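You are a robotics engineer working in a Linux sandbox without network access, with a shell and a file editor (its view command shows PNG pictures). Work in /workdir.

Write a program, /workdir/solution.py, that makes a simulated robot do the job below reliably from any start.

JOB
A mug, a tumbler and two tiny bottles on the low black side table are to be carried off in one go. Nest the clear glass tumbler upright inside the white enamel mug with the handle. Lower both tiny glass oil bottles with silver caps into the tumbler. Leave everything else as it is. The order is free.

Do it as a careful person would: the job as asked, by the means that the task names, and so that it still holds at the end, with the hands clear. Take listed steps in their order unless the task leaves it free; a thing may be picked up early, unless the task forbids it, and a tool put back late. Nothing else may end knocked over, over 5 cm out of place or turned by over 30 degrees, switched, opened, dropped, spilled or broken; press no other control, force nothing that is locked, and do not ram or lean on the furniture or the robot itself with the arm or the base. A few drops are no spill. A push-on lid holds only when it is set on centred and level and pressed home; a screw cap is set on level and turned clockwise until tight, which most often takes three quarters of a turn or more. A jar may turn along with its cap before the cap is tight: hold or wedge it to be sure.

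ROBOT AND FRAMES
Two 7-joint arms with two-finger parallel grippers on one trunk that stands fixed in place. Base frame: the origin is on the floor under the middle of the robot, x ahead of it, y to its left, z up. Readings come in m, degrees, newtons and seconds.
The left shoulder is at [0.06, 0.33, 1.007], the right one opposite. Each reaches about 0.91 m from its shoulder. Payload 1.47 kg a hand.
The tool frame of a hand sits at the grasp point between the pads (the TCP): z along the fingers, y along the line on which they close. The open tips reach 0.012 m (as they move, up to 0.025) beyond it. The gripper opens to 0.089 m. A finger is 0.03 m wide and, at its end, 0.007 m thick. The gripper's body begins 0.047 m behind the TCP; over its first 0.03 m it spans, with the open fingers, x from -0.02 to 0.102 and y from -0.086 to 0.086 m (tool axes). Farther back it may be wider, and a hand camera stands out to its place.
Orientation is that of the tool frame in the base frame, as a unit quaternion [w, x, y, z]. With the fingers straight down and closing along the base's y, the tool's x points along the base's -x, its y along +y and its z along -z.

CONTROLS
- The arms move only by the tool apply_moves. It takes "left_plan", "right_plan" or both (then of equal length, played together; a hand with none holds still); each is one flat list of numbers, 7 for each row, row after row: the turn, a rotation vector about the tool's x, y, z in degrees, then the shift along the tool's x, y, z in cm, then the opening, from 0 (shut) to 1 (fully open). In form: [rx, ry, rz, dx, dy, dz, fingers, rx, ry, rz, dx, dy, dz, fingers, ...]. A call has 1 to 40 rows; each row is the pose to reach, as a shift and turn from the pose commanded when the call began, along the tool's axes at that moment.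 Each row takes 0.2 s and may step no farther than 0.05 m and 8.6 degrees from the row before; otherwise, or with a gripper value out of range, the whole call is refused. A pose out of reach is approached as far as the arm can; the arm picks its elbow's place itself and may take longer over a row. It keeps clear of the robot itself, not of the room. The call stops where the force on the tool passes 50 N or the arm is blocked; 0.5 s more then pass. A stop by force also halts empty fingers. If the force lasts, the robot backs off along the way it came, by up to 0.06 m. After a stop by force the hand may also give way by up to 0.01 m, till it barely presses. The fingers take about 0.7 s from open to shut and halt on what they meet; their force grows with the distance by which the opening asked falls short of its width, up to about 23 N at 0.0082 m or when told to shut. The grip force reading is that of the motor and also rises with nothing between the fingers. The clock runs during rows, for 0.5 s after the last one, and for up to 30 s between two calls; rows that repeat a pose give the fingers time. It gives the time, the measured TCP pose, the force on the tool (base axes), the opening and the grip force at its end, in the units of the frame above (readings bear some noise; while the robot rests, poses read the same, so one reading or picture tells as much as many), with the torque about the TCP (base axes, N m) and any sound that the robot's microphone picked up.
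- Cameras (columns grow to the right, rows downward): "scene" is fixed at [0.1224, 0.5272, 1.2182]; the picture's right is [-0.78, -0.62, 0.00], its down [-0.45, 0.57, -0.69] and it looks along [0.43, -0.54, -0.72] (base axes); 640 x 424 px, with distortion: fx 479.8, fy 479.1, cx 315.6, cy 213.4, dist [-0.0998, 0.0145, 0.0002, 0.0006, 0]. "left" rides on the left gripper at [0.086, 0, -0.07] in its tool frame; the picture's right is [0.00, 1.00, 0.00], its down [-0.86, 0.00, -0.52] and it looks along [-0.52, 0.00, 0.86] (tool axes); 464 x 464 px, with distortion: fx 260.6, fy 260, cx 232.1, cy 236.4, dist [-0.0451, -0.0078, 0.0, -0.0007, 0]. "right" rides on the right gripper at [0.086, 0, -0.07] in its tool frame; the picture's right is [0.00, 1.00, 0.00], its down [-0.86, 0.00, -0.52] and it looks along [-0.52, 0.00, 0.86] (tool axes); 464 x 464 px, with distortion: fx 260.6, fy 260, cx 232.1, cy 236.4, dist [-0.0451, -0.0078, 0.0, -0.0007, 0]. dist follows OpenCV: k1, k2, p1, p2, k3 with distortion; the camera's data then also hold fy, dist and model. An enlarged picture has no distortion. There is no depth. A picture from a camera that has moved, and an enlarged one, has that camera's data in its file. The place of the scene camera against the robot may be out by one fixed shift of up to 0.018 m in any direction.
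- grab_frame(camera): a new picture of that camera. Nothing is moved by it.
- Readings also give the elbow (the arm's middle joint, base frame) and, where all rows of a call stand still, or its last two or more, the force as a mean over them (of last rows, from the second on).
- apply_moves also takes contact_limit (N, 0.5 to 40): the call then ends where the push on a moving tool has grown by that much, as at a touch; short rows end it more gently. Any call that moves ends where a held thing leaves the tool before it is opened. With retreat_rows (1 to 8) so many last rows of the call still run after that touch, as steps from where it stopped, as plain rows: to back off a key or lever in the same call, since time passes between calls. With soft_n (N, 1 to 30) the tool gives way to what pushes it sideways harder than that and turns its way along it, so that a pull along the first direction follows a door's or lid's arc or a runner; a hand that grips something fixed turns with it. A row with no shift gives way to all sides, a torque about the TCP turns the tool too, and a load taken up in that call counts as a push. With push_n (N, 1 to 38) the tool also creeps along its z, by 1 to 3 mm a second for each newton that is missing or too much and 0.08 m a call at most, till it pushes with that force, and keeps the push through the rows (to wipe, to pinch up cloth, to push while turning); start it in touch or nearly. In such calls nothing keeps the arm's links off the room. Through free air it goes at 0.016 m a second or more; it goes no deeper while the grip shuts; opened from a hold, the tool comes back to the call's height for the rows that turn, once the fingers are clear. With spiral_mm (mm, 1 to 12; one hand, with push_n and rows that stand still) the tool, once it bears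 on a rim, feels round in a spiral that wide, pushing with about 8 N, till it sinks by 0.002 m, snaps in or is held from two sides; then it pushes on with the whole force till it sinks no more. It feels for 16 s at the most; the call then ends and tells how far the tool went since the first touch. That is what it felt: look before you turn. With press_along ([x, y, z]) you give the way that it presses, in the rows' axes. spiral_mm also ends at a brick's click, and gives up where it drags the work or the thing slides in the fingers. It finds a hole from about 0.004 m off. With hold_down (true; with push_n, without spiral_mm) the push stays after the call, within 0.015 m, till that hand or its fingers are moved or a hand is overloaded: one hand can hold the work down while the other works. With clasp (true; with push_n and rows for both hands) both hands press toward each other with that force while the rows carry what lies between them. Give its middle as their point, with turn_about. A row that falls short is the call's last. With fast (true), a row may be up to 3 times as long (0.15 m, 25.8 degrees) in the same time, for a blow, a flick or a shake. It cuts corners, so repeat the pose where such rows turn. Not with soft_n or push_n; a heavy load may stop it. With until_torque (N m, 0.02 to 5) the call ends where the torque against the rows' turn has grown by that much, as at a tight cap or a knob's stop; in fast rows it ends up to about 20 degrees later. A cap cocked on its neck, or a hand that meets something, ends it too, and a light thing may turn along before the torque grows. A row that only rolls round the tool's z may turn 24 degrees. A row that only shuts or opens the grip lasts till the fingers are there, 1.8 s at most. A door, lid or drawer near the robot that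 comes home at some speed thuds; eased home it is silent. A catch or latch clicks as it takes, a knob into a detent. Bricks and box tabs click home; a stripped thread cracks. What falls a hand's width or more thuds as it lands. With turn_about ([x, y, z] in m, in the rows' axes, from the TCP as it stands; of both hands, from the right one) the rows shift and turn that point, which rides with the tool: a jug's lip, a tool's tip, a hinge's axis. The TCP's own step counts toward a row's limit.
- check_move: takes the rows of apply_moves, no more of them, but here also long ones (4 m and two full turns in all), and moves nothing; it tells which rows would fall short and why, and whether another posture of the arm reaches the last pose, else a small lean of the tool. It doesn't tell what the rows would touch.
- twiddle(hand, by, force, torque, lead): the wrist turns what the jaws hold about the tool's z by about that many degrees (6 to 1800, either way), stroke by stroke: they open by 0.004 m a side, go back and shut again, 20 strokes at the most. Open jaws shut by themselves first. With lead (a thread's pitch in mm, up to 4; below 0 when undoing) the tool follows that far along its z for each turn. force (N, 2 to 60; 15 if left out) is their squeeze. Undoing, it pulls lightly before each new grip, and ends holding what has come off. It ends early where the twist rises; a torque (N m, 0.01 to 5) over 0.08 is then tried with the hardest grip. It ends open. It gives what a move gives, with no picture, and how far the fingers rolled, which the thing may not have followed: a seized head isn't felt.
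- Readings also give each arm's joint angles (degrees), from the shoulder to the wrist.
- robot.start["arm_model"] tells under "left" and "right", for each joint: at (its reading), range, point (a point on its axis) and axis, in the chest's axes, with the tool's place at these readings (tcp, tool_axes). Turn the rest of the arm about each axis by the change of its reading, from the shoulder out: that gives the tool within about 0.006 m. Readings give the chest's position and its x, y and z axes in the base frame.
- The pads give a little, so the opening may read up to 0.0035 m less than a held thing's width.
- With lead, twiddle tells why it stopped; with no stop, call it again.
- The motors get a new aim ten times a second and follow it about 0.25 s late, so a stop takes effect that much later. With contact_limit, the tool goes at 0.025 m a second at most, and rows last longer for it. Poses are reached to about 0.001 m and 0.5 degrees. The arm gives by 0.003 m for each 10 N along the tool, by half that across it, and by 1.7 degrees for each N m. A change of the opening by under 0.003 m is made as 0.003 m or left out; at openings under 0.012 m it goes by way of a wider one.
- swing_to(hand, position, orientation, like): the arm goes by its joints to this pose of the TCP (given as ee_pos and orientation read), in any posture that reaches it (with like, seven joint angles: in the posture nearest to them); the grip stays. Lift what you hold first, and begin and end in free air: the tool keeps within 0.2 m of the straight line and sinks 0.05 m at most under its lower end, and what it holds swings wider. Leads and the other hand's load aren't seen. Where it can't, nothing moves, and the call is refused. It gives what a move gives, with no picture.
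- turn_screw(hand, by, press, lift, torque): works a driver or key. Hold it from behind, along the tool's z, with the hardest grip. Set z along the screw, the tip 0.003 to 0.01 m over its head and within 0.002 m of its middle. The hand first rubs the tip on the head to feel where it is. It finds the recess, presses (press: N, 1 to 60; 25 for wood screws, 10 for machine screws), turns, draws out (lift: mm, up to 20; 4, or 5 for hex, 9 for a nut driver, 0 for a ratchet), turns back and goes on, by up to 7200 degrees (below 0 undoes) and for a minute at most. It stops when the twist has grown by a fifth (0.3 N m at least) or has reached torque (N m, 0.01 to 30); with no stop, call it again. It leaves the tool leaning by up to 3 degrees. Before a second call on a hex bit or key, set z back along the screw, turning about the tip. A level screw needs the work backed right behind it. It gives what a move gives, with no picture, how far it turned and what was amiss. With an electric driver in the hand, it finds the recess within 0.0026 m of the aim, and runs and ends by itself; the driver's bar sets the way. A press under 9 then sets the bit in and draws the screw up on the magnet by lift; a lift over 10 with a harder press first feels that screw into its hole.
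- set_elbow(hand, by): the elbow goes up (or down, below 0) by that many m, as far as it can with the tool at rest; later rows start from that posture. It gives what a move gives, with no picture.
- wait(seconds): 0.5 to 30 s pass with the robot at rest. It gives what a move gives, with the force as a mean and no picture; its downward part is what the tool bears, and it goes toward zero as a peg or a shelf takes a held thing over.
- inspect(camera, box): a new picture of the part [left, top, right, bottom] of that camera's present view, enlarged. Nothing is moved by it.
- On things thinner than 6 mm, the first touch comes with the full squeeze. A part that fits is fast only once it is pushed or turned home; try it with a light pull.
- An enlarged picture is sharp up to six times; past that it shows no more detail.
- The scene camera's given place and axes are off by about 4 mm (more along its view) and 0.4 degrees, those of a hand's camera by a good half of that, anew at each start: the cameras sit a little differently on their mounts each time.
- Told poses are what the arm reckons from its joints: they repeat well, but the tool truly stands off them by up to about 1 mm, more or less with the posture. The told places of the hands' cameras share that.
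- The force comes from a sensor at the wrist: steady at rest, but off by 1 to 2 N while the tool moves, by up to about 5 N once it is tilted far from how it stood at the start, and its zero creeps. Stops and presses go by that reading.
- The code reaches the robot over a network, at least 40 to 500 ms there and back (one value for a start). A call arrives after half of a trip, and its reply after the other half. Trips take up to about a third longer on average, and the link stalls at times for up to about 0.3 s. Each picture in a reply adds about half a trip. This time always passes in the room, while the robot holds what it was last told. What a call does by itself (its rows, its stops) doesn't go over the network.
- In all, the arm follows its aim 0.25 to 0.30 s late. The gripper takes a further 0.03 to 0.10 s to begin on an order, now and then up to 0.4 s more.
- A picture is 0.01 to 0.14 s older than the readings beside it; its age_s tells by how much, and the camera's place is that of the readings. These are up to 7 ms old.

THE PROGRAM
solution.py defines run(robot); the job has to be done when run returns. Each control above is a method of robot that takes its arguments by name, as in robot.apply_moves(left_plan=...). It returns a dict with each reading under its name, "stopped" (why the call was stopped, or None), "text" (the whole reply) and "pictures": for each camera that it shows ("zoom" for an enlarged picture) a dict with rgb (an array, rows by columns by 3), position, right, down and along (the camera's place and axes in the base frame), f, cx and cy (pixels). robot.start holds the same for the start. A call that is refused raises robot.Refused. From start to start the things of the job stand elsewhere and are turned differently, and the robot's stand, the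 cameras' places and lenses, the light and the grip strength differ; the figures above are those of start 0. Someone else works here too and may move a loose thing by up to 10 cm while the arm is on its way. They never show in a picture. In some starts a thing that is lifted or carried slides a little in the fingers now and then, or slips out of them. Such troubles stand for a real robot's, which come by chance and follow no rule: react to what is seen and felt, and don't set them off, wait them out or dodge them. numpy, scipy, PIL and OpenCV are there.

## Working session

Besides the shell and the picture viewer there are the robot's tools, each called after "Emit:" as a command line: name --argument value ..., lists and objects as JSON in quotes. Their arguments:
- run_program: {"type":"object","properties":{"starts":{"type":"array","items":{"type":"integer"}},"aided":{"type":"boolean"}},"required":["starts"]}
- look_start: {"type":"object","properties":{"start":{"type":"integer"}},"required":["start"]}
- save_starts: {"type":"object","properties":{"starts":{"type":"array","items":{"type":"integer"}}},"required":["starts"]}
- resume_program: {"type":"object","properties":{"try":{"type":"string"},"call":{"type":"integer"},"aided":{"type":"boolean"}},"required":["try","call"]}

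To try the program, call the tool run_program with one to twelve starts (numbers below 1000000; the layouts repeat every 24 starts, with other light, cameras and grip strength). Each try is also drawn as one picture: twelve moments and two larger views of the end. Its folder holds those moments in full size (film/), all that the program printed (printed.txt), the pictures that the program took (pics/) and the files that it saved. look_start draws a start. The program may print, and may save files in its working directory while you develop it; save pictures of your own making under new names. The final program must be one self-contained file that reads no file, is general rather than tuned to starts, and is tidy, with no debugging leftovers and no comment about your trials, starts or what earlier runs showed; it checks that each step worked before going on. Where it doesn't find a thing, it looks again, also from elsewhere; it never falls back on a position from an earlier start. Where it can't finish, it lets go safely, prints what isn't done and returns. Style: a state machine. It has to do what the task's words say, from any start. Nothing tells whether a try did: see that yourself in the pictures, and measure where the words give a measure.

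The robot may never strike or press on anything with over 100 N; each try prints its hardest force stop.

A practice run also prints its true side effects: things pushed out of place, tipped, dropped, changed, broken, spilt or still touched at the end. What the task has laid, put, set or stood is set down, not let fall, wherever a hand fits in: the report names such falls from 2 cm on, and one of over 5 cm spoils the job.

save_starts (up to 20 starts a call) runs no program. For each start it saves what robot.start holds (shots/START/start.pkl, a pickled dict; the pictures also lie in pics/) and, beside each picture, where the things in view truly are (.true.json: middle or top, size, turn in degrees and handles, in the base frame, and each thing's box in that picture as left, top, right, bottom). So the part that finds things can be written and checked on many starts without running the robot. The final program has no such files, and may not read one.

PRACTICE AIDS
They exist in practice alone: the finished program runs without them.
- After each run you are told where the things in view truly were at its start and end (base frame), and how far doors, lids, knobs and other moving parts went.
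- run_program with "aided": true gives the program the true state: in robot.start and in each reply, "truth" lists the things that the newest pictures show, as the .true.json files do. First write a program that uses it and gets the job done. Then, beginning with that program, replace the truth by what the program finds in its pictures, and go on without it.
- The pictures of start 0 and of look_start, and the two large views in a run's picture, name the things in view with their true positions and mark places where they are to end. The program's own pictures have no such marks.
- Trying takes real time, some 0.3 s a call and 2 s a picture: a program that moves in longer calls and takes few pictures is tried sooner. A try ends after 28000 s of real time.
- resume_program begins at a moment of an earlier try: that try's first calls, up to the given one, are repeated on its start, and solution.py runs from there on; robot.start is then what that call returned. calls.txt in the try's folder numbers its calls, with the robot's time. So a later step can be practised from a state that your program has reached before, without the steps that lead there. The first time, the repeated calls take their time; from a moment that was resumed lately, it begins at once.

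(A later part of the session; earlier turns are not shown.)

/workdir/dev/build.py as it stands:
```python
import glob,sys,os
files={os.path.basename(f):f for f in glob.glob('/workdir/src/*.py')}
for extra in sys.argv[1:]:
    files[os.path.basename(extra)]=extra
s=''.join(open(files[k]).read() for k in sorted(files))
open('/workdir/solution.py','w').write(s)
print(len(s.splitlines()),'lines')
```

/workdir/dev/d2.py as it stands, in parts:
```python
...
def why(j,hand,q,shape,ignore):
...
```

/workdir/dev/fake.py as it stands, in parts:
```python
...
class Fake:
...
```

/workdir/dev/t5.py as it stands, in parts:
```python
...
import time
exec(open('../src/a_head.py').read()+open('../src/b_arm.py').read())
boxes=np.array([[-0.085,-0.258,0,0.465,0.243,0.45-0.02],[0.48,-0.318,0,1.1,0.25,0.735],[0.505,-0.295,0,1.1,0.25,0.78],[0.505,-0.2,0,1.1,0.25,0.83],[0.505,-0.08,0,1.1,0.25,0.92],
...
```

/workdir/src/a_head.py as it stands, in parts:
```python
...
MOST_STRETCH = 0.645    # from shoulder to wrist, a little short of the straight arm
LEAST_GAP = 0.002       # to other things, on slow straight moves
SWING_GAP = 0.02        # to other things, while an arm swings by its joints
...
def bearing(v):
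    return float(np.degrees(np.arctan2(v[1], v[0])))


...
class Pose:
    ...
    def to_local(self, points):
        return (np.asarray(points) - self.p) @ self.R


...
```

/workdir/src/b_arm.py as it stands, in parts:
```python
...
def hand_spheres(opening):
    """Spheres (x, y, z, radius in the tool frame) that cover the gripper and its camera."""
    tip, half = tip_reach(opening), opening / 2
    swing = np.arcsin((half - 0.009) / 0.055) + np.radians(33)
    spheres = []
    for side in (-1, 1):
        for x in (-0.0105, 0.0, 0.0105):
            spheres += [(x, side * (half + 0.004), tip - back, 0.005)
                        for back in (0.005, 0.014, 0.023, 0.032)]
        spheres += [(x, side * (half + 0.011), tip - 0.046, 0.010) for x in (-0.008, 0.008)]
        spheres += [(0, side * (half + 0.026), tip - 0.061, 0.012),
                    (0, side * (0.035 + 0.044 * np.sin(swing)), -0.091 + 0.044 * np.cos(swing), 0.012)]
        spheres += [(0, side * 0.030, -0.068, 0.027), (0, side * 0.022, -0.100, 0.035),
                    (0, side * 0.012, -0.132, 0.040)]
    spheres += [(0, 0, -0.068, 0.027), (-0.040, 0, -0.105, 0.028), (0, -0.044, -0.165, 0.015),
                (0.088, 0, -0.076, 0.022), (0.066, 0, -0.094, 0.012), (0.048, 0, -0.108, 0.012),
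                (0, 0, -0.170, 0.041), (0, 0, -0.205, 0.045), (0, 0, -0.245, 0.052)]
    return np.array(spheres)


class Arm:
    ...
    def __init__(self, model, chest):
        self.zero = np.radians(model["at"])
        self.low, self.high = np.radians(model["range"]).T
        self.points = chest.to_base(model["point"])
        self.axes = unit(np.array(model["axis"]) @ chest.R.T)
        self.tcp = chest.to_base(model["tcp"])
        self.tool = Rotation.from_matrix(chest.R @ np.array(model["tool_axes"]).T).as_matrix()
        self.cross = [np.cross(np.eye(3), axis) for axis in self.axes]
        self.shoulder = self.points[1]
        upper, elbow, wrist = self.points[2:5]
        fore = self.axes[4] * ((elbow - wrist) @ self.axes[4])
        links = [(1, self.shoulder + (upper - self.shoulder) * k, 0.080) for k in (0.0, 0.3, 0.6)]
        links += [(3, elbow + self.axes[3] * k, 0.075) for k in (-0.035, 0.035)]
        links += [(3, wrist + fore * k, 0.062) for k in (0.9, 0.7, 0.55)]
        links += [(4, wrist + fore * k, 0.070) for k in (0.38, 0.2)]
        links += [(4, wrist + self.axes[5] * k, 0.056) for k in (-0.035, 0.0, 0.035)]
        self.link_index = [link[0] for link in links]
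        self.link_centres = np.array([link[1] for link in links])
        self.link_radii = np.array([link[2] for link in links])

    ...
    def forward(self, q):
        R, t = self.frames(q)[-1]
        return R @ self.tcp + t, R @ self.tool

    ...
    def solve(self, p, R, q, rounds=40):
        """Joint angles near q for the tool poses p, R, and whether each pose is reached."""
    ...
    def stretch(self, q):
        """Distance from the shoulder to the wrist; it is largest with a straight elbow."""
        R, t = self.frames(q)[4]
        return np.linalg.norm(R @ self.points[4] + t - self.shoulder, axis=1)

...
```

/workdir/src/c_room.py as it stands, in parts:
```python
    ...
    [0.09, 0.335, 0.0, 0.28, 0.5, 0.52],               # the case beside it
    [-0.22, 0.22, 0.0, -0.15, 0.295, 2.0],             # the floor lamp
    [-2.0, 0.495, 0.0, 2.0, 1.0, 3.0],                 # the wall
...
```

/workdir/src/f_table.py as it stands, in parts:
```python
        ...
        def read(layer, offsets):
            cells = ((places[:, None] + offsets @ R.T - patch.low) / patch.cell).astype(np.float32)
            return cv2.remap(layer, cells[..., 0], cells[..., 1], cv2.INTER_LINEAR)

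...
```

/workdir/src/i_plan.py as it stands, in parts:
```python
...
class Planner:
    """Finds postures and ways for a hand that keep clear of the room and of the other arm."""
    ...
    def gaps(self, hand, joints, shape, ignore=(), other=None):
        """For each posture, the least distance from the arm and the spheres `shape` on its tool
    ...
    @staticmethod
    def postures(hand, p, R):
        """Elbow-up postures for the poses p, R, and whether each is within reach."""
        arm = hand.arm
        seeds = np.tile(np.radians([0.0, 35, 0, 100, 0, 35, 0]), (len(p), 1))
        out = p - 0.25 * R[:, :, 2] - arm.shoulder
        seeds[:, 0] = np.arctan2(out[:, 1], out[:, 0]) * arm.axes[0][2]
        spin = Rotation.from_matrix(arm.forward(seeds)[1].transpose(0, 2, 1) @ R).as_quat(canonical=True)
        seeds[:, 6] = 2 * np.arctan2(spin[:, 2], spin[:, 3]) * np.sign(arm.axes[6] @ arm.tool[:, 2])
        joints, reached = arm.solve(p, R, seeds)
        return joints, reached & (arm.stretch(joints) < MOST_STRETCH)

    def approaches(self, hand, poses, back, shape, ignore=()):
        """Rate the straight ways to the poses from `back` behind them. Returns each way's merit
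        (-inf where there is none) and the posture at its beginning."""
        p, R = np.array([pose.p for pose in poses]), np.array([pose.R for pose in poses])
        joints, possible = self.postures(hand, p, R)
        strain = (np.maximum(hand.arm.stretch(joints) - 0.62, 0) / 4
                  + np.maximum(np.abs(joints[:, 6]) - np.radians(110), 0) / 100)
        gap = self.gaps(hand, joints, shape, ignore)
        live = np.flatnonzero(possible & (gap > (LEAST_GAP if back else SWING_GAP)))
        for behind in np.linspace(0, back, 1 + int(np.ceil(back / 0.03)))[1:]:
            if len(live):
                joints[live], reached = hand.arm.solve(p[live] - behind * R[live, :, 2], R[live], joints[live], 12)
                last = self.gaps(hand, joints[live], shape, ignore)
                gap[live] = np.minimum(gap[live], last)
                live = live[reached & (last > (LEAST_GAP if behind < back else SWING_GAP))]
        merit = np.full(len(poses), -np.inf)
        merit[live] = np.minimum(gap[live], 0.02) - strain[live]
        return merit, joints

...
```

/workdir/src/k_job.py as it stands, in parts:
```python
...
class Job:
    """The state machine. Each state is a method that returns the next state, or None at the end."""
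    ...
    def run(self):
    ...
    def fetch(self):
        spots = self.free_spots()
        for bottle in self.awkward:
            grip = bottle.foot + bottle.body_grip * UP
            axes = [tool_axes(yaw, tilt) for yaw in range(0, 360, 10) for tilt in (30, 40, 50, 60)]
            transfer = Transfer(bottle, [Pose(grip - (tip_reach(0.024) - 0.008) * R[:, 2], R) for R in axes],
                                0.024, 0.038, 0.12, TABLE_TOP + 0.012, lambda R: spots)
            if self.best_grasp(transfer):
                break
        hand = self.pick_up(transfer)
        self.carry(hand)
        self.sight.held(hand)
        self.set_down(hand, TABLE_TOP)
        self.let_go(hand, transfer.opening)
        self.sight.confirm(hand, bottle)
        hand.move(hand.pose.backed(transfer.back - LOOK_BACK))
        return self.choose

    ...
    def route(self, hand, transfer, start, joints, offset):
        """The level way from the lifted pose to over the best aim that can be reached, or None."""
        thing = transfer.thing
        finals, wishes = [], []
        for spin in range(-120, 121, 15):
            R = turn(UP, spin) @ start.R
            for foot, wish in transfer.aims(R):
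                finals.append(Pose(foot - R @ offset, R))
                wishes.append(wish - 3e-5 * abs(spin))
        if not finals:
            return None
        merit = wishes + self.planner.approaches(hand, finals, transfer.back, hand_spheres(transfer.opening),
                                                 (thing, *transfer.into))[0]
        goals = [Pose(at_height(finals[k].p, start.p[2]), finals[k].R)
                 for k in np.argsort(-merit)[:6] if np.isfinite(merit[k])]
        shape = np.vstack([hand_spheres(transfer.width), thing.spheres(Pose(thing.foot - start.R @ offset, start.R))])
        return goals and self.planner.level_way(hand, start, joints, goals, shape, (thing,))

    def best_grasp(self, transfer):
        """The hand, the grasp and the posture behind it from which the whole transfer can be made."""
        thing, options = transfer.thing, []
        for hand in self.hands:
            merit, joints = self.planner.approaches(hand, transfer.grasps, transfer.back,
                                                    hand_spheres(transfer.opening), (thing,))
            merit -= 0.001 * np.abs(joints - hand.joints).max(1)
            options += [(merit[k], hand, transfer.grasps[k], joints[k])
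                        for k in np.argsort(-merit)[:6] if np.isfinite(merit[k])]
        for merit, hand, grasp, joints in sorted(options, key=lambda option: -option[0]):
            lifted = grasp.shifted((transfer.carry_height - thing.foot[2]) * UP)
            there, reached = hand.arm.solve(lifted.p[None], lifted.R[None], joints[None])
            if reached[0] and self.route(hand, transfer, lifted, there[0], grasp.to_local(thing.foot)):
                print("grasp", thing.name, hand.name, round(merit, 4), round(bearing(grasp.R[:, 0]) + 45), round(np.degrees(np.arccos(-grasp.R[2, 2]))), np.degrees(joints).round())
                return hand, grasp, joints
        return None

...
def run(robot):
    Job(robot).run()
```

View /workdir/dev/sheet.jpg

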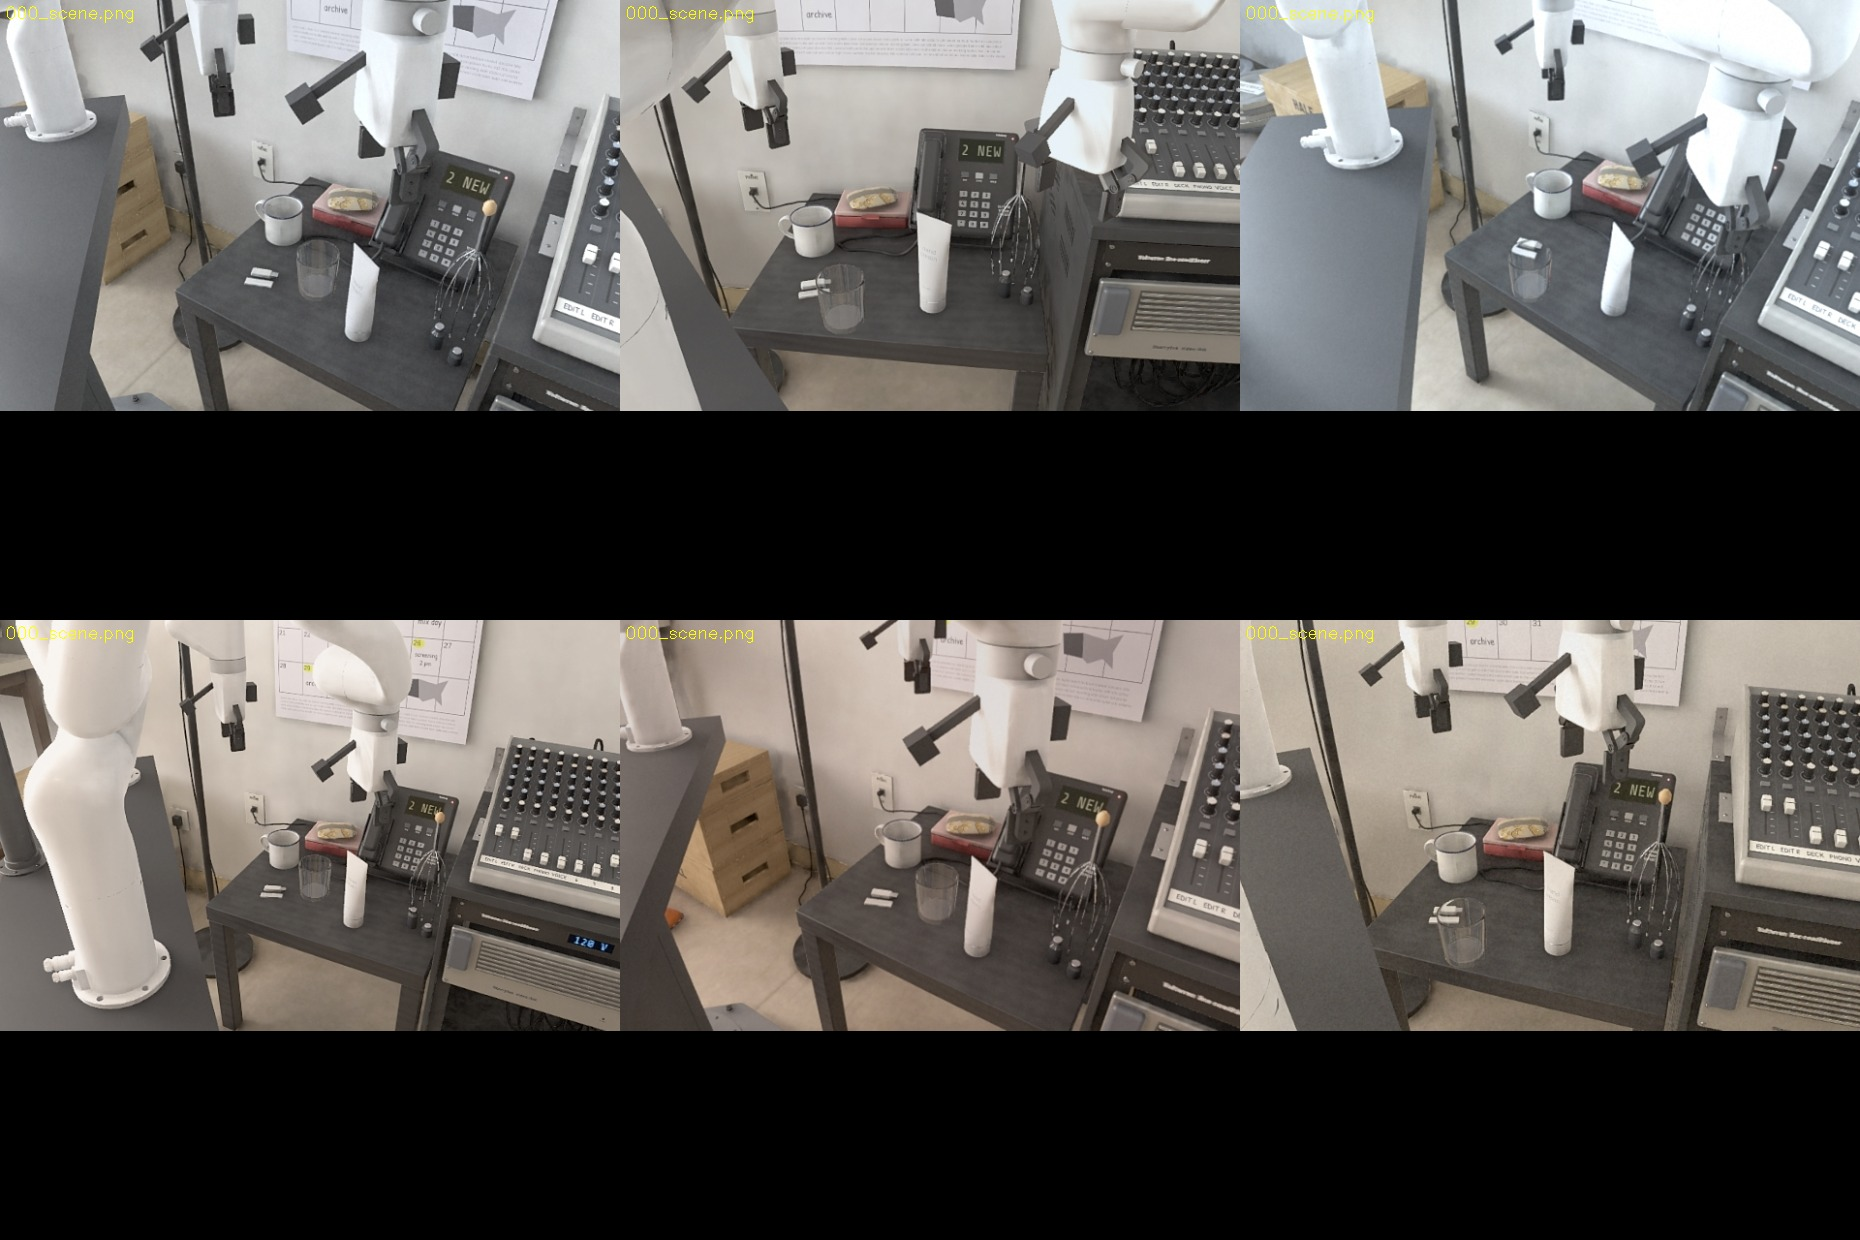

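```bash
cd /workdir/src
python3 - <<'E'
def sub(p,*pairs):
    p='/workdir/src/'+p;s=open(p).read()
    for a,b in zip(pairs[::2],pairs[1::2]):
        assert a in s,(p,a)
        s=s.replace(a,b)
    open(p,'w').write(s)
sub('c_room.py','[-0.22, 0.22, 0.0, -0.15, 0.295, 2.0],             # the floor lamp','[-0.206, 0.238, 0.0, -0.166, 0.278, 2.0],          # the pole of the floor lamp')
sub('b_arm.py','''(x, side * (half + 0.004), tip - back, 0.005)
                        for back in (0.005, 0.014, 0.023, 0.032)]''','''(x, side * (half + 0.003 + back / 20), tip - back, 0.004 + back / 25)
                        for back in (0.004, 0.013, 0.023, 0.033)]''',
 "(3, elbow + self.axes[3] * k, 0.075)","(3, elbow + self.axes[3] * k, 0.085)")
sub('i_plan.py','''    def postures(hand, p, R):
        """Elbow-up postures for the poses p, R, and whether each is within reach."""
        arm = hand.arm
        seeds = np.tile(np.radians([0.0, 35, 0, 100, 0, 35, 0]), (len(p), 1))
        out = p - 0.25 * R[:, :, 2] - arm.shoulder
        seeds[:, 0] = np.arctan2(out[:, 1], out[:, 0]) * arm.axes[0][2]
''','''    def postures(hand, p, R, swivel):
        """Elbow-up postures for the poses p, R with the third joint near `swivel`, and whether each is in reach."""
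        arm = hand.arm
        seeds = np.tile([0.0, 0.8, swivel, 1.9, 0, 0.4, 0], (len(p), 1))
        now, wanted = (tcp - 0.25 * axes[:, :, 2] - arm.shoulder for tcp, axes in (arm.forward(seeds), (p, R)))
        seeds[:, 0] = (np.arctan2(wanted[:, 1], wanted[:, 0]) - np.arctan2(now[:, 1], now[:, 0])) * arm.axes[0][2]
''',
'def approaches(self, hand, poses, back, shape, ignore=()):','def approaches(self, hand, poses, back, shape, ignore=(), swivel=0.0):',
'self.postures(hand, p, R)','self.postures(hand, p, R, swivel)',
'(gap > (LEAST_GAP if back else SWING_GAP))','(gap > (LEAST_GAP if back else 1.5 * SWING_GAP))',
'(last > (LEAST_GAP if behind < back else SWING_GAP))','(last > (LEAST_GAP if behind < back else 0.6 * SWING_GAP))')
sub('k_job.py','''            merit, joints = self.planner.approaches(hand, transfer.grasps, transfer.back,
                                                    hand_spheres(transfer.opening), (thing,))
            merit -= 0.001 * np.abs(joints - hand.joints).max(1)
            options += [(merit[k], hand, transfer.grasps[k], joints[k])
                        for k in np.argsort(-merit)[:6] if np.isfinite(merit[k])]
''','''            for swivel in (0.0, 0.45, -0.45):
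                merit, joints = self.planner.approaches(hand, transfer.grasps, transfer.back,
                                                        hand_spheres(transfer.opening), (thing,), swivel)
                merit -= 0.0005 * np.abs(joints - hand.joints).max(1) + 0.006 * abs(swivel)
                options += [(merit[k], hand, transfer.grasps[k], joints[k])
                            for k in np.argsort(-merit)[:3] if np.isfinite(merit[k])]
''',"(thing, *transfer.into))[0]","(thing, *transfer.into), joints[2])[0]",
"for yaw in range(0, 360, 10) for tilt in (30, 40, 50, 60)]","for yaw in range(0, 360, 5) for tilt in (35, 45, 55)]","0.024, 0.038, 0.12","0.024, 0.035, 0.12")
E
cat > ../dev/sub.py <<'E'
def sub(p,*pairs):
    p=p if p.startswith('/') else '/workdir/src/'+p;s=open(p).read()
    for a,b in zip(pairs[::2],pairs[1::2]):
        assert a in s,(p,a)
        s=s.replace(a,b)
    open(p,'w').write(s)
E
cd ../dev; python3 build.py stub/j_sight.py; (timeout 550 python3 fake.py 0 1 3 5 > o1.txt 2>&1 & timeout 550 python3 fake.py 6 9 10 18 >o2.txt 2>&1; wait); cat o1.txt o2.txt | grep -v "^grip\|^set down\|^seat\|^bottle over"
```

```text
1095 lines
=== start 0
grasp tumbler left 0.0198 -75 0 [ 24.  48.  -0. 112.  -0.  20. -96.]
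grasp short bottle right 0.003 60 55 [ 28.  85.  -5. 107.   8. -66.   8.]
grasp short bottle right 0.003 60 55 [ 28.  85.  -5. 107.   8. -66.   8.]
grasp short bottle left 0.0193 15 0 [ 25.  49.  -0. 123.  -0.   9.  -5.]
grasp tall bottle right 0.0095 85 45 [-14.  76.  24. 114. -19. -39. -36.]
grasp tall bottle right 0.0095 85 45 [-14.  76.  24. 114. -19. -39. -36.]
grasp tall bottle left 0.0193 75 0 [ 37.  46.  -0. 122.  -0.  11.  67.]
grasp short bottle left 0.0193 15 0 [ 25.  49.  -0. 123.  -0.   9.  -5.]
grasp short bottle left 0.0193 15 0 [ 25.  49.  -0. 123.  -0.   9.  -5.]
grasp tall bottle left 0.0197 -30 0 [ 39.  47.  -0. 122.  -0.  12. -36.]
grasp tall bottle left 0.0197 -30 0 [ 39.  47.  -0. 122.  -0.  12. -36.]
sssGsGsGsssGsGsGsmmmmmmmmmmmmmmsssssmmmmmmmmZmmmmmssmmmmmmmmZmmmmmsssssmmmmmmmmmmmmmmmsmmmmmmmmmmmmmmmss 24.3
=== start 1
grasp tumbler left 0.0194 -25 0 [ 22.  36.  -0. 145.   0.  -1. -48.]
grasp tall bottle left 0.0012 80 35 [ 73.  72. -38. 102.   3.  13.  91.]
grasp tall bottle left 0.0012 80 35 [ 73.  72. -38. 102.   3.  13.  91.]
grasp tall bottle left 0.0193 45 0 [ 11.  41.  -0. 140.   0.  -1.  11.]
fetch: no hand can take the short bottle to where it belongs
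ssGsGsGssssGsGsGssmmmmmmmmmmmmmmsssmmmmmmmmmZmmmmm 28.8
=== start 3
nest: no hand can take the tumbler to where it belongs
sssssGsGsGssssGsGssG 3.7
=== start 5
grasp tumbler left 0.0197 -75 0 [ 22.  42.   0. 126.   0.  12. -98.]
grasp short bottle right 0.003 60 55 [ 42.  86. -10. 110.  17. -66.  17.]
grasp short bottle right 0.003 60 55 [ 42.  86. -10. 110.  17. -66.  17.]
grasp short bottle left 0.0193 30 0 [ 33.  45.   0. 136.   0.  -1.  18.]
grasp tall bottle right 0.0105 85 55 [ -6.  86.  17. 112. -26. -59. -29.]
grasp tall bottle right 0.0105 85 55 [ -6.  86.  17. 112. -26. -59. -29.]
grasp tall bottle left 0.017 -60 0 [ 38.  68.   0.  72.  -0.  39. -67.]
grasp short bottle left 0.0193 30 0 [ 33.  45.   0. 136.   0.  -1.  18.]
grasp short bottle left 0.0193 30 0 [ 33.  45.   0. 136.   0.  -1.  18.]
grasp tall bottle left 0.0173 -60 0 [ 38.  68.   0.  72.  -0.  39. -67.]
grasp tall bottle left 0.0173 -60 0 [ 38.  68.   0.  72.  -0.  39. -67.]
sssGsGsGssssGsGsGsmmmmmmmmmmmmmmssssssmmmmmmmmZmmmmmssmmmmmmmmZmmmmmsssssmmmmmmmmmmmmmmmssmmmmmmmmmmmmmmmss 24.7
=== start 6
grasp tumbler left 0.0196 -35 0 [ 16.  34.   0. 160.   0. -14. -64.]
grasp tall bottle right 0.0047 80 45 [ 53.  75.  -9. 104.   7. -42.  12.]
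grasp tall bottle right 0.0047 80 45 [ 53.  75.  -9. 104.   7. -42.  12.]
grasp tall bottle left 0.0191 120 0 [ 27.  52.   0. 107.  -0.  21. 102.]
fetch: no hand can take the short bottle to where it belongs
ssGsGsGssssGsGsGsmmmmmmmmmmmmmmsssssmmmmmmmmZmmmmm 8.7
=== start 9
grasp tumbler left 0.0182 -75 0 [ 32.  68.   0.  68.  -0.  43. -88.]
fetch: no hand can take the short bottle to where it belongs
sssGsGsGssssGsGsGssmmmmmmmmmmmmmmm 12.2
=== start 10
nest: no hand can take the tumbler to where it belongs
ssGsGsGsssGsGsG 1.0
=== start 18
grasp tumbler left 0.0196 -75 0 [ 40.  35.   0. 149.   0.  -4. -80.]
grasp tall bottle right 0.0046 80 45 [ 23.  72.   5. 120.  -5. -56.  -8.]
grasp tall bottle right 0.0046 80 45 [ 23.  72.   5. 120.  -5. -56.  -8.]
grasp tall bottle left 0.0183 120 0 [ 39.  63.  -0.  84.   0.  33. 114.]
fetch: no hand can take the short bottle to where it belongs
ssGsGsGsssGsGsGsmmmmmmmmmmmmmmssssssmmmmmmmmZmmmmm 9.2
```

```bash
cd /workdir/dev; cat > d1.py <<'E'
from d2 import *
import fake
oa=Planner.approaches
def ap(self,hand,poses,back,shape,ignore=(),swivel=0.):
    m,j=oa(self,hand,poses,back,shape,ignore,swivel)
    p, R = np.array([pose.p for pose in poses]), np.array([pose.R for pose in poses])
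    q,ok=self.postures(hand,p,R,swivel);g=np.where(ok,self.gaps(hand,q,shape,ignore),-1)
    if back and ok.any():
        k=g.argmax();q2,_=hand.arm.solve(p[k:k+1]-back*R[k:k+1,:,2],R[k:k+1],q[k:k+1])
        print(' ap',hand.name,[t.name for t in ignore][:1],len(poses),round(swivel,2),'ik',ok.sum(),'gap',(g>0.002).sum(),'fin',np.isfinite(m).sum(),m.max().round(4),why(J,hand,q[k],shape,ignore)[:2],why(J,hand,q2[0],shape,ignore)[:1])
    return m,j
Planner.approaches=ap
def cf(self,hand,joints,poses,shape,ignore):
    way=[]
    for i,pose in enumerate(poses):
        s,r=hand.arm.solve(pose.p[None], pose.R[None], joints[None], 12)
        if not r[0]: print('   ik fail',i,len(poses),np.degrees(s[0]).round(),hand.arm.stretch(s).round(3),J.room.table.to_local(pose.p).round(3),round(bearing(pose.R[:,0])+45));return False
        joints=s[0];way.append(joints)
    way=np.array(way);g=self.gaps(hand,way,shape,ignore);i=g.argmin();st=hand.arm.stretch(way).max()
    print('   follow',len(poses),'stretch',st.round(3),'min at',i,why(J,hand,way[i],shape,ignore)[:2],J.room.table.to_local(poses[i].p).round(3),round(bearing(poses[i].R[:,0])+45),'end',J.room.table.to_local(poses[-1].p).round(3),round(bearing(poses[-1].R[:,0])+45))
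    return st<MOST_STRETCH and g.min()>0
Planner.can_follow=cf
for n in map(int,sys.argv[1:]):
    print('=====',n);f=Fake(n);J=Job(f);J.run()
E
python3 d1.py 3 10 | cut -c1-250 | awk 'NR<14 || /=====/{c=14} c-->0' | head -40; python3 d1.py 6 | cut -c1-250 | tail -n +8 | head -70
```

```text
===== 3
 ap left ['tumbler'] 36 0.0 ik 36 gap 36 fin 36 0.02 [(0.047, 'T1', -13), (0.084, 'F0', 4)] [(0.047, 'T1', -13)]
 ap left ['tumbler'] 36 0.45 ik 36 gap 36 fin 36 0.02 [(0.047, 'T1', -13), (0.084, 'F0', 0)] [(0.047, 'T1', -13)]
 ap left ['tumbler'] 36 -0.45 ik 36 gap 36 fin 36 0.02 [(0.047, 'T1', -13), (0.084, 'F0', 0)] [(0.047, 'T1', -13)]
 ap right ['tumbler'] 36 0.0 ik 36 gap 36 fin 36 0.02 [(0.047, 'T2', -13), (0.084, 'F0', 0)] [(0.047, 'T2', -13)]
 ap right ['tumbler'] 36 0.45 ik 36 gap 36 fin 36 0.02 [(0.047, 'T2', -13), (0.084, 'F0', 0)] [(0.047, 'T2', -13)]
 ap right ['tumbler'] 36 -0.45 ik 36 gap 36 fin 36 0.02 [(0.047, 'T2', -13), (0.084, 'F0', 0)] [(0.047, 'T2', -13)]
 ap left ['tumbler'] 17 -0.0 ik 17 gap 0 fin 0 -inf [(-0.001, 'F8', -9), (0.038, 'F7', 19)] [(0.006, 'F8', -9)]
 ap left ['tumbler'] 17 -0.0 ik 17 gap 1 fin 1 -0.0018 [(0.009, 'F8', -9), (0.041, 'F7', 19)] [(0.019, 'F8', -9)]
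   follow 23 stretch 0.443 min at 22 [(-0.051, 'F8', -9), (0.012, 'mug0.081', 62)] [0.085 0.258 0.627] 210 end [0.085 0.258 0.627] 210
 ap left ['tumbler'] 17 -0.0 ik 17 gap 0 fin 0 -inf [(-0.007, 'F8', -9), (0.036, 'F7', 0)] [(-0.0, 'F8', -9)]
 ap left ['tumbler'] 17 -0.06 ik 17 gap 0 fin 0 -inf [(-0.005, 'F8', -9), (0.036, 'F7', 0)] [(0.002, 'F8', -9)]
 ap left ['tumbler'] 17 -0.06 ik 17 gap 0 fin 0 -inf [(-0.001, 'F8', -9), (0.038, 'F7', 19)] [(0.006, 'F8', -9)]
 ap left ['tumbler'] 17 -0.06 ik 17 gap 1 fin 1 -0.0018 [(0.009, 'F8', -9), (0.041, 'F7', 19)] [(0.019, 'F8', -9)]
   follow 23 stretch 0.441 min at 22 [(-0.039, 'F8', -9), (0.012, 'mug0.081', 62)] [0.085 0.258 0.627] 210 end [0.085 0.258 0.627] 210
 ap left ['tumbler'] 17 0.06 ik 17 gap 0 fin 0 -inf [(-0.001, 'F8', -9), (0.038, 'F7', 19)] [(0.006, 'F8', -9)]
 ap left ['tumbler'] 17 0.06 ik 17 gap 1 fin 1 -0.0018 [(0.009, 'F8', -9), (0.041, 'F7', 19)] [(0.019, 'F8', -9)]
   follow 23 stretch 0.446 min at 22 [(-0.062, 'F8', -9), (0.012, 'mug0.081', 62)] [0.085 0.258 0.627] 210 end [0.085 0.258 0.627] 210
 ap left ['tumbler'] 17 0.06 ik 17 gap 0 fin 0 -inf [(-0.009, 'F8', -9), (0.039, 'F7', 0)] [(-0.003, 'F8', -9)]
nest: no hand can take the tumbler to where it belongs
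===== 10
 ap left ['tumbler'] 36 0.0 ik 36 gap 0 fin 0 -inf [(-0.008, 'T0', -3), (0.039, 'T1', -2)] [(0.008, 'T0', 41)]
 ap left ['tumbler'] 36 0.45 ik 36 gap 0 fin 0 -inf [(-0.008, 'T0', -3), (0.036, 'T1', -3)] [(0.008, 'T0', 41)]
 ap left ['tumbler'] 36 -0.45 ik 36 gap 0 fin 0 -inf [(-0.006, 'T0', -3), (0.033, 'T1', -3)] [(0.017, 'T0', 41)]
 ap right ['tumbler'] 36 0.0 ik 36 gap 30 fin 28 0.0044 [(0.005, 'T0', -1), (0.047, 'T2', -13)] [(0.027, 'T0', 34)]
 ap right ['tumbler'] 36 0.45 ik 36 gap 30 fin 28 0.0099 [(0.01, 'T0', -1), (0.047, 'T2', -13)] [(0.022, 'T0', 15)]
 ap right ['tumbler'] 36 -0.45 ik 36 gap 2 fin 2 0.0034 [(0.014, 'T0', -1), (0.047, 'T2', -13)] [(0.022, 'T0', 34)]
nest: no hand can take the tumbler to where it belongs
 ap left ['tumbler'] 17 0.0 ik 17 gap 17 fin 17 0.02 [(0.047, 'T1', -13), (0.058, 'F7', 19)] [(0.047, 'T1', -13)]
   follow 18 stretch 0.33 min at 16 [(0.012, 'mug0.081', 62), (0.027, 'mug0.066', 62)] [0.103 0.249 0.627] -35 end [0.085 0.258 0.627] -35
grasp tumbler left 0.0196 -35 0 [ 16.  34.   0. 160.   0. -14. -64.]
grip 0.07900000000000001 0.1 [0. 0. 0.] [-4.12802781e-05  1.17816010e-05 -1.56662029e-06]
 ap left ['tumbler'] 17 0.0 ik 17 gap 17 fin 17 0.02 [(0.047, 'T1', -13), (0.058, 'F7', 19)] [(0.047, 'T1', -13)]
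   follow 18 stretch 0.33 min at 16 [(0.012, 'mug0.081', 62), (0.027, 'mug0.066', 62)] [0.103 0.249 0.627] -35 end [0.085 0.258 0.627] -35
seat error [-1.75379425e-06 -5.17990863e-07 -7.99990283e-03] [0. 0. 0.]
 ap left ['tall bottle'] 24 0.0 ik 24 gap 0 fin 0 -inf [(0.002, 'massager0.11', 31), (0.002, 'massager0.16', 39)] [(0.007, 'massager0.275', 39)]
 ap left ['tall bottle'] 24 0.45 ik 24 gap 0 fin 0 -inf [(0.002, 'massager0.11', 31), (0.002, 'massager0.16', 39)] [(0.007, 'massager0.275', 39)]
 ap left ['tall bottle'] 24 -0.45 ik 24 gap 0 fin 0 -inf [(0.002, 'massager0.11', 31), (0.002, 'massager0.16', 39)] [(0.007, 'massager0.275', 39)]
 ap left ['short bottle'] 24 0.0 ik 24 gap 0 fin 0 -inf [(-0.019, 'F1', 34), (-0.012, 'massager0.135', 41)] [(-0.018, 'F1', 34)]
 ap left ['short bottle'] 24 0.45 ik 24 gap 0 fin 0 -inf [(-0.019, 'F1', 34), (-0.012, 'massager0.135', 41)] [(-0.018, 'F1', 34)]
 ap left ['short bottle'] 24 -0.45 ik 24 gap 0 fin 0 -inf [(-0.019, 'F1', 34), (-0.012, 'massager0.135', 41)] [(-0.019, 'F1', 34)]
 ap left [] 240 0.0 ik 240 gap 158 fin 138 0.02 [(0.034, 'F0', 0), (0.04, 'T0', -3)] [(0.047, 'T1', -13)]
 ap left ['tall bottle'] 216 0.0 ik 125 gap 18 fin 6 0.0056 [(0.006, 'massager0.135', 41), (0.007, 'short bottle0.022', 19)] [(0.002, 'tube0.183', 15)]
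 ap left ['tall bottle'] 216 0.45 ik 125 gap 18 fin 6 0.0055 [(0.006, 'massager0.135', 41), (0.007, 'short bottle0.022', 19)] [(0.002, 'tube0.183', 15)]
 ap left ['tall bottle'] 216 -0.45 ik 125 gap 18 fin 6 0.0056 [(0.006, 'massager0.135', 41), (0.007, 'short bottle0.022', 19)] [(0.002, 'tube0.183', 15)]
 ap right ['tall bottle'] 216 0.0 ik 50 gap 17 fin 6 0.0056 [(0.006, 'massager0.135', 41), (0.007, 'short bottle0.022', 19)] [(0.002, 'tube0.183', 15)]
 ap right ['tall bottle'] 216 0.45 ik 49 gap 17 fin 6 0.0056 [(0.006, 'massager0.135', 41), (0.007, 'short bottle0.022', 19)] [(0.002, 'tube0.183', 15)]
 ap right ['tall bottle'] 216 -0.45 ik 50 gap 15 fin 6 0.0056 [(0.006, 'massager0.135', 41), (0.007, 'short bottle0.022', 19)] [(0.002, 'tube0.183', 15)]
 ap right ['tall bottle'] 408 -0.19 ik 147 gap 29 fin 10 0.02 [(0.028, 'F0', 0), (0.036, 'tube0.183', 15)] [(0.025, 'T0', -1)]
   ik fail 13 41 [ 67. 113.  17.  23.  97. -51. -61.] [0.649] [0.377 0.031 0.504] 45
   ik fail 13 43 [ 67. 113.  17.  23.  97. -51. -61.] [0.649] [0.377 0.031 0.504] 45
   ik fail 13 41 [ 67. 113.  17.  23.  97. -51. -61.] [0.649] [0.377 0.031 0.504] 45
   ik fail 13 43 [ 67. 113.  17.  23.  97. -51. -61.] [0.649] [0.377 0.031 0.504] 45
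   follow 7 stretch 0.594 min at 0 [(0.013, 'short bottle0.022', 19), (0.013, 'tube0.183', 15)] [0.477 0.119 0.504] 80 end [0.473 0.048 0.504] 80
grasp tall bottle right 0.0047 80 45 [ 53.  75.  -9. 104.   7. -42.  12.]
 ap left ['tall bottle'] 216 0.0 ik 125 gap 18 fin 6 0.0056 [(0.006, 'massager0.135', 41), (0.007, 'short bottle0.022', 19)] [(0.002, 'tube0.183', 15)]
 ap left ['tall bottle'] 216 0.45 ik 125 gap 18 fin 6 0.0055 [(0.006, 'massager0.135', 41), (0.007, 'short bottle0.022', 19)] [(0.002, 'tube0.183', 15)]
 ap left ['tall bottle'] 216 -0.45 ik 125 gap 18 fin 6 0.0056 [(0.006, 'massager0.135', 41), (0.007, 'short bottle0.022', 19)] [(0.002, 'tube0.183', 15)]
 ap right ['tall bottle'] 216 0.0 ik 50 gap 17 fin 6 0.0056 [(0.006, 'massager0.135', 41), (0.007, 'short bottle0.022', 19)] [(0.002, 'tube0.183', 15)]
 ap right ['tall bottle'] 216 0.45 ik 49 gap 17 fin 6 0.0056 [(0.006, 'massager0.135', 41), (0.007, 'short bottle0.022', 19)] [(0.002, 'tube0.183', 15)]
 ap right ['tall bottle'] 216 -0.45 ik 50 gap 15 fin 6 0.0056 [(0.006, 'massager0.135', 41), (0.007, 'short bottle0.022', 19)] [(0.002, 'tube0.183', 15)]
 ap right ['tall bottle'] 408 -0.19 ik 147 gap 29 fin 10 0.02 [(0.028, 'F0', 0), (0.036, 'tube0.183', 15)] [(0.025, 'T0', -1)]
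   ik fail 13 41 [ 67. 113.  17.  23.  97. -51. -61.] [0.649] [0.377 0.031 0.504] 45
   ik fail 13 43 [ 67. 113.  17.  23.  97. -51. -61.] [0.649] [0.377 0.031 0.504] 45
   ik fail 13 41 [ 67. 113.  17.  23.  97. -51. -61.] [0.649] [0.377 0.031 0.504] 45
   ik fail 13 43 [ 67. 113.  17.  23.  97. -51. -61.] [0.649] [0.377 0.031 0.504] 45
   follow 7 stretch 0.594 min at 0 [(0.013, 'short bottle0.022', 19), (0.013, 'tube0.183', 15)] [0.477 0.119 0.504] 80 end [0.473 0.048 0.504] 80
grasp tall bottle right 0.0047 80 45 [ 53.  75.  -9. 104.   7. -42.  12.]
grip 0.023 0.0 [0. 0. 0.] [-5.70275968e-07 -2.70213703e-08  3.12264966e-07]
 ap right ['tall bottle'] 408 -0.19 ik 147 gap 29 fin 10 0.02 [(0.028, 'F0', 0), (0.036, 'tube0.183', 15)] [(0.025, 'T0', -1)]
   ik fail 13 41 [ 67. 113.  17.  23.  97. -51. -61.] [0.649] [0.377 0.031 0.504] 45
   ik fail 13 43 [ 67. 113.  17.  23.  97. -51. -61.] [0.649] [0.377 0.031 0.504] 45
   ik fail 13 41 [ 67. 113.  17.  23.  97. -51. -61.] [0.649] [0.377 0.031 0.504] 45
   ik fail 13 43 [ 67. 113.  17.  23.  97. -51. -61.] [0.649] [0.377 0.031 0.504] 45
   follow 7 stretch 0.594 min at 0 [(0.013, 'short bottle0.022', 19), (0.013, 'tube0.183', 15)] [0.477 0.119 0.504] 80 end [0.473 0.048 0.504] 80
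set down [-1.93761929e-06 -1.27703053e-06 -5.99888113e-03] [0. 0. 0.]
 ap left ['tall bottle'] 24 0.0 ik 24 gap 14 fin 10 0.02 [(0.029, 'F1', 39), (0.038, 'tube0.183', 41)] [(0.03, 'F1', 39)]
 ap left ['tall bottle'] 24 0.45 ik 24 gap 14 fin 10 0.02 [(0.029, 'F1', 39), (0.038, 'tube0.183', 41)] [(0.03, 'F1', 39)]
 ap left ['tall bottle'] 24 -0.45 ik 24 gap 14 fin 10 0.02 [(0.029, 'F1', 39), (0.038, 'tube0.183', 41)] [(0.03, 'F1', 39)]
 ap right ['tall bottle'] 24 0.0 ik 24 gap 14 fin 10 0.0109 [(0.011, 'F1', -3), (0.013, 'tube0.183', 41)] [(0.026, 'F1', 39)]
 ap right ['tall bottle'] 24 0.45 ik 24 gap 8 fin 7 0.0052 [(0.011, 'F1', 15), (0.027, 'tube0.183', 34)] [(0.011, 'F1', 15)]
 ap right ['tall bottle'] 24 -0.45 ik 24 gap 14 fin 10 0.0142 [(0.016, 'F1', -3), (0.038, 'F2', -3)] [(0.029, 'F1', 39)]
 ap left ['tall bottle'] 17 0.0 ik 17 gap 17 fin 17 0.02 [(0.047, 'T1', -13), (0.053, 'F7', 8)] [(0.047, 'T1', -13)]
   follow 33 stretch 0.47 min at 32 [(0.012, 'tumbler0.092', 47), (0.044, 'mug0.081', 47)] [0.09  0.249 0.639] 120 end [0.09  0.249 0.639] 120
grasp tall bottle left 0.0191 120 0 [ 27.  52.   0. 107.  -0.  21. 102.]
 ap left ['short bottle'] 24 0.0 ik 24 gap 0 fin 0 -inf [(-0.019, 'F1', 34), (-0.012, 'massager0.135', 41)] [(-0.018, 'F1', 34)]
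 ap left ['short bottle'] 24 0.45 ik 24 gap 0 fin 0 -inf [(-0.019, 'F1', 34), (-0.012, 'massager0.135', 41)] [(-0.018, 'F1', 34)]
 ap left ['short bottle'] 24 -0.45 ik 24 gap 0 fin 0 -inf [(-0.019, 'F1', 34), (-0.012, 'massager0.135', 41)] [(-0.019, 'F1', 34)]
 ap left [] 216 0.0 ik 216 gap 144 fin 132 0.02 [(0.034, 'F0', 0), (0.04, 'T0', -3)] [(0.047, 'T1', -13)]
 ap left ['short bottle'] 216 0.0 ik 104 gap 0 fin 0 -inf [(0.002, 'F1', 34), (0.004, 'tube0.183', -1)] [(0.025, 'tube0.183', 15)]
 ap left ['short bottle'] 216 0.45 ik 103 gap 0 fin 0 -inf [(0.002, 'F1', 34), (0.002, 'tube0.183', -1)] [(0.025, 'tube0.183', 15)]
 ap left ['short bottle'] 216 -0.45 ik 102 gap 0 fin 0 -inf [(0.002, 'F1', 34), (0.003, 'tube0.183', -1)] [(0.025, 'tube0.183', 15)]
 ap right ['short bottle'] 216 0.0 ik 52 gap 7 fin 0 -inf [(0.009, 'F1', 41), (0.014, 'massager0.11', 8)] [(0.002, 'tube0.183', 15)]
 ap right ['short bottle'] 216 0.45 ik 51 gap 7 fin 0 -inf [(0.009, 'F1', 41), (0.014, 'massager0.11', 8)] [(0.002, 'tube0.183', 15)]
 ap right ['short bottle'] 216 -0.45 ik 51 gap 7 fin 0 -inf [(0.009, 'F1', 41), (0.014, 'massager0.11', 8)] [(0.002, 'tube0.183', 15)]
 ap left ['short bottle'] 216 0.0 ik 104 gap 0 fin 0 -inf [(0.002, 'F1', 34), (0.004, 'tube0.183', -1)] [(0.025, 'tube0.183', 15)]
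 ap left ['short bottle'] 216 0.45 ik 103 gap 0 fin 0 -inf [(0.002, 'F1', 34), (0.002, 'tube0.183', -1)] [(0.025, 'tube0.183', 15)]
 ap left ['short bottle'] 216 -0.45 ik 102 gap 0 fin 0 -inf [(0.002, 'F1', 34), (0.003, 'tube0.183', -1)] [(0.025, 'tube0.183', 15)]
```

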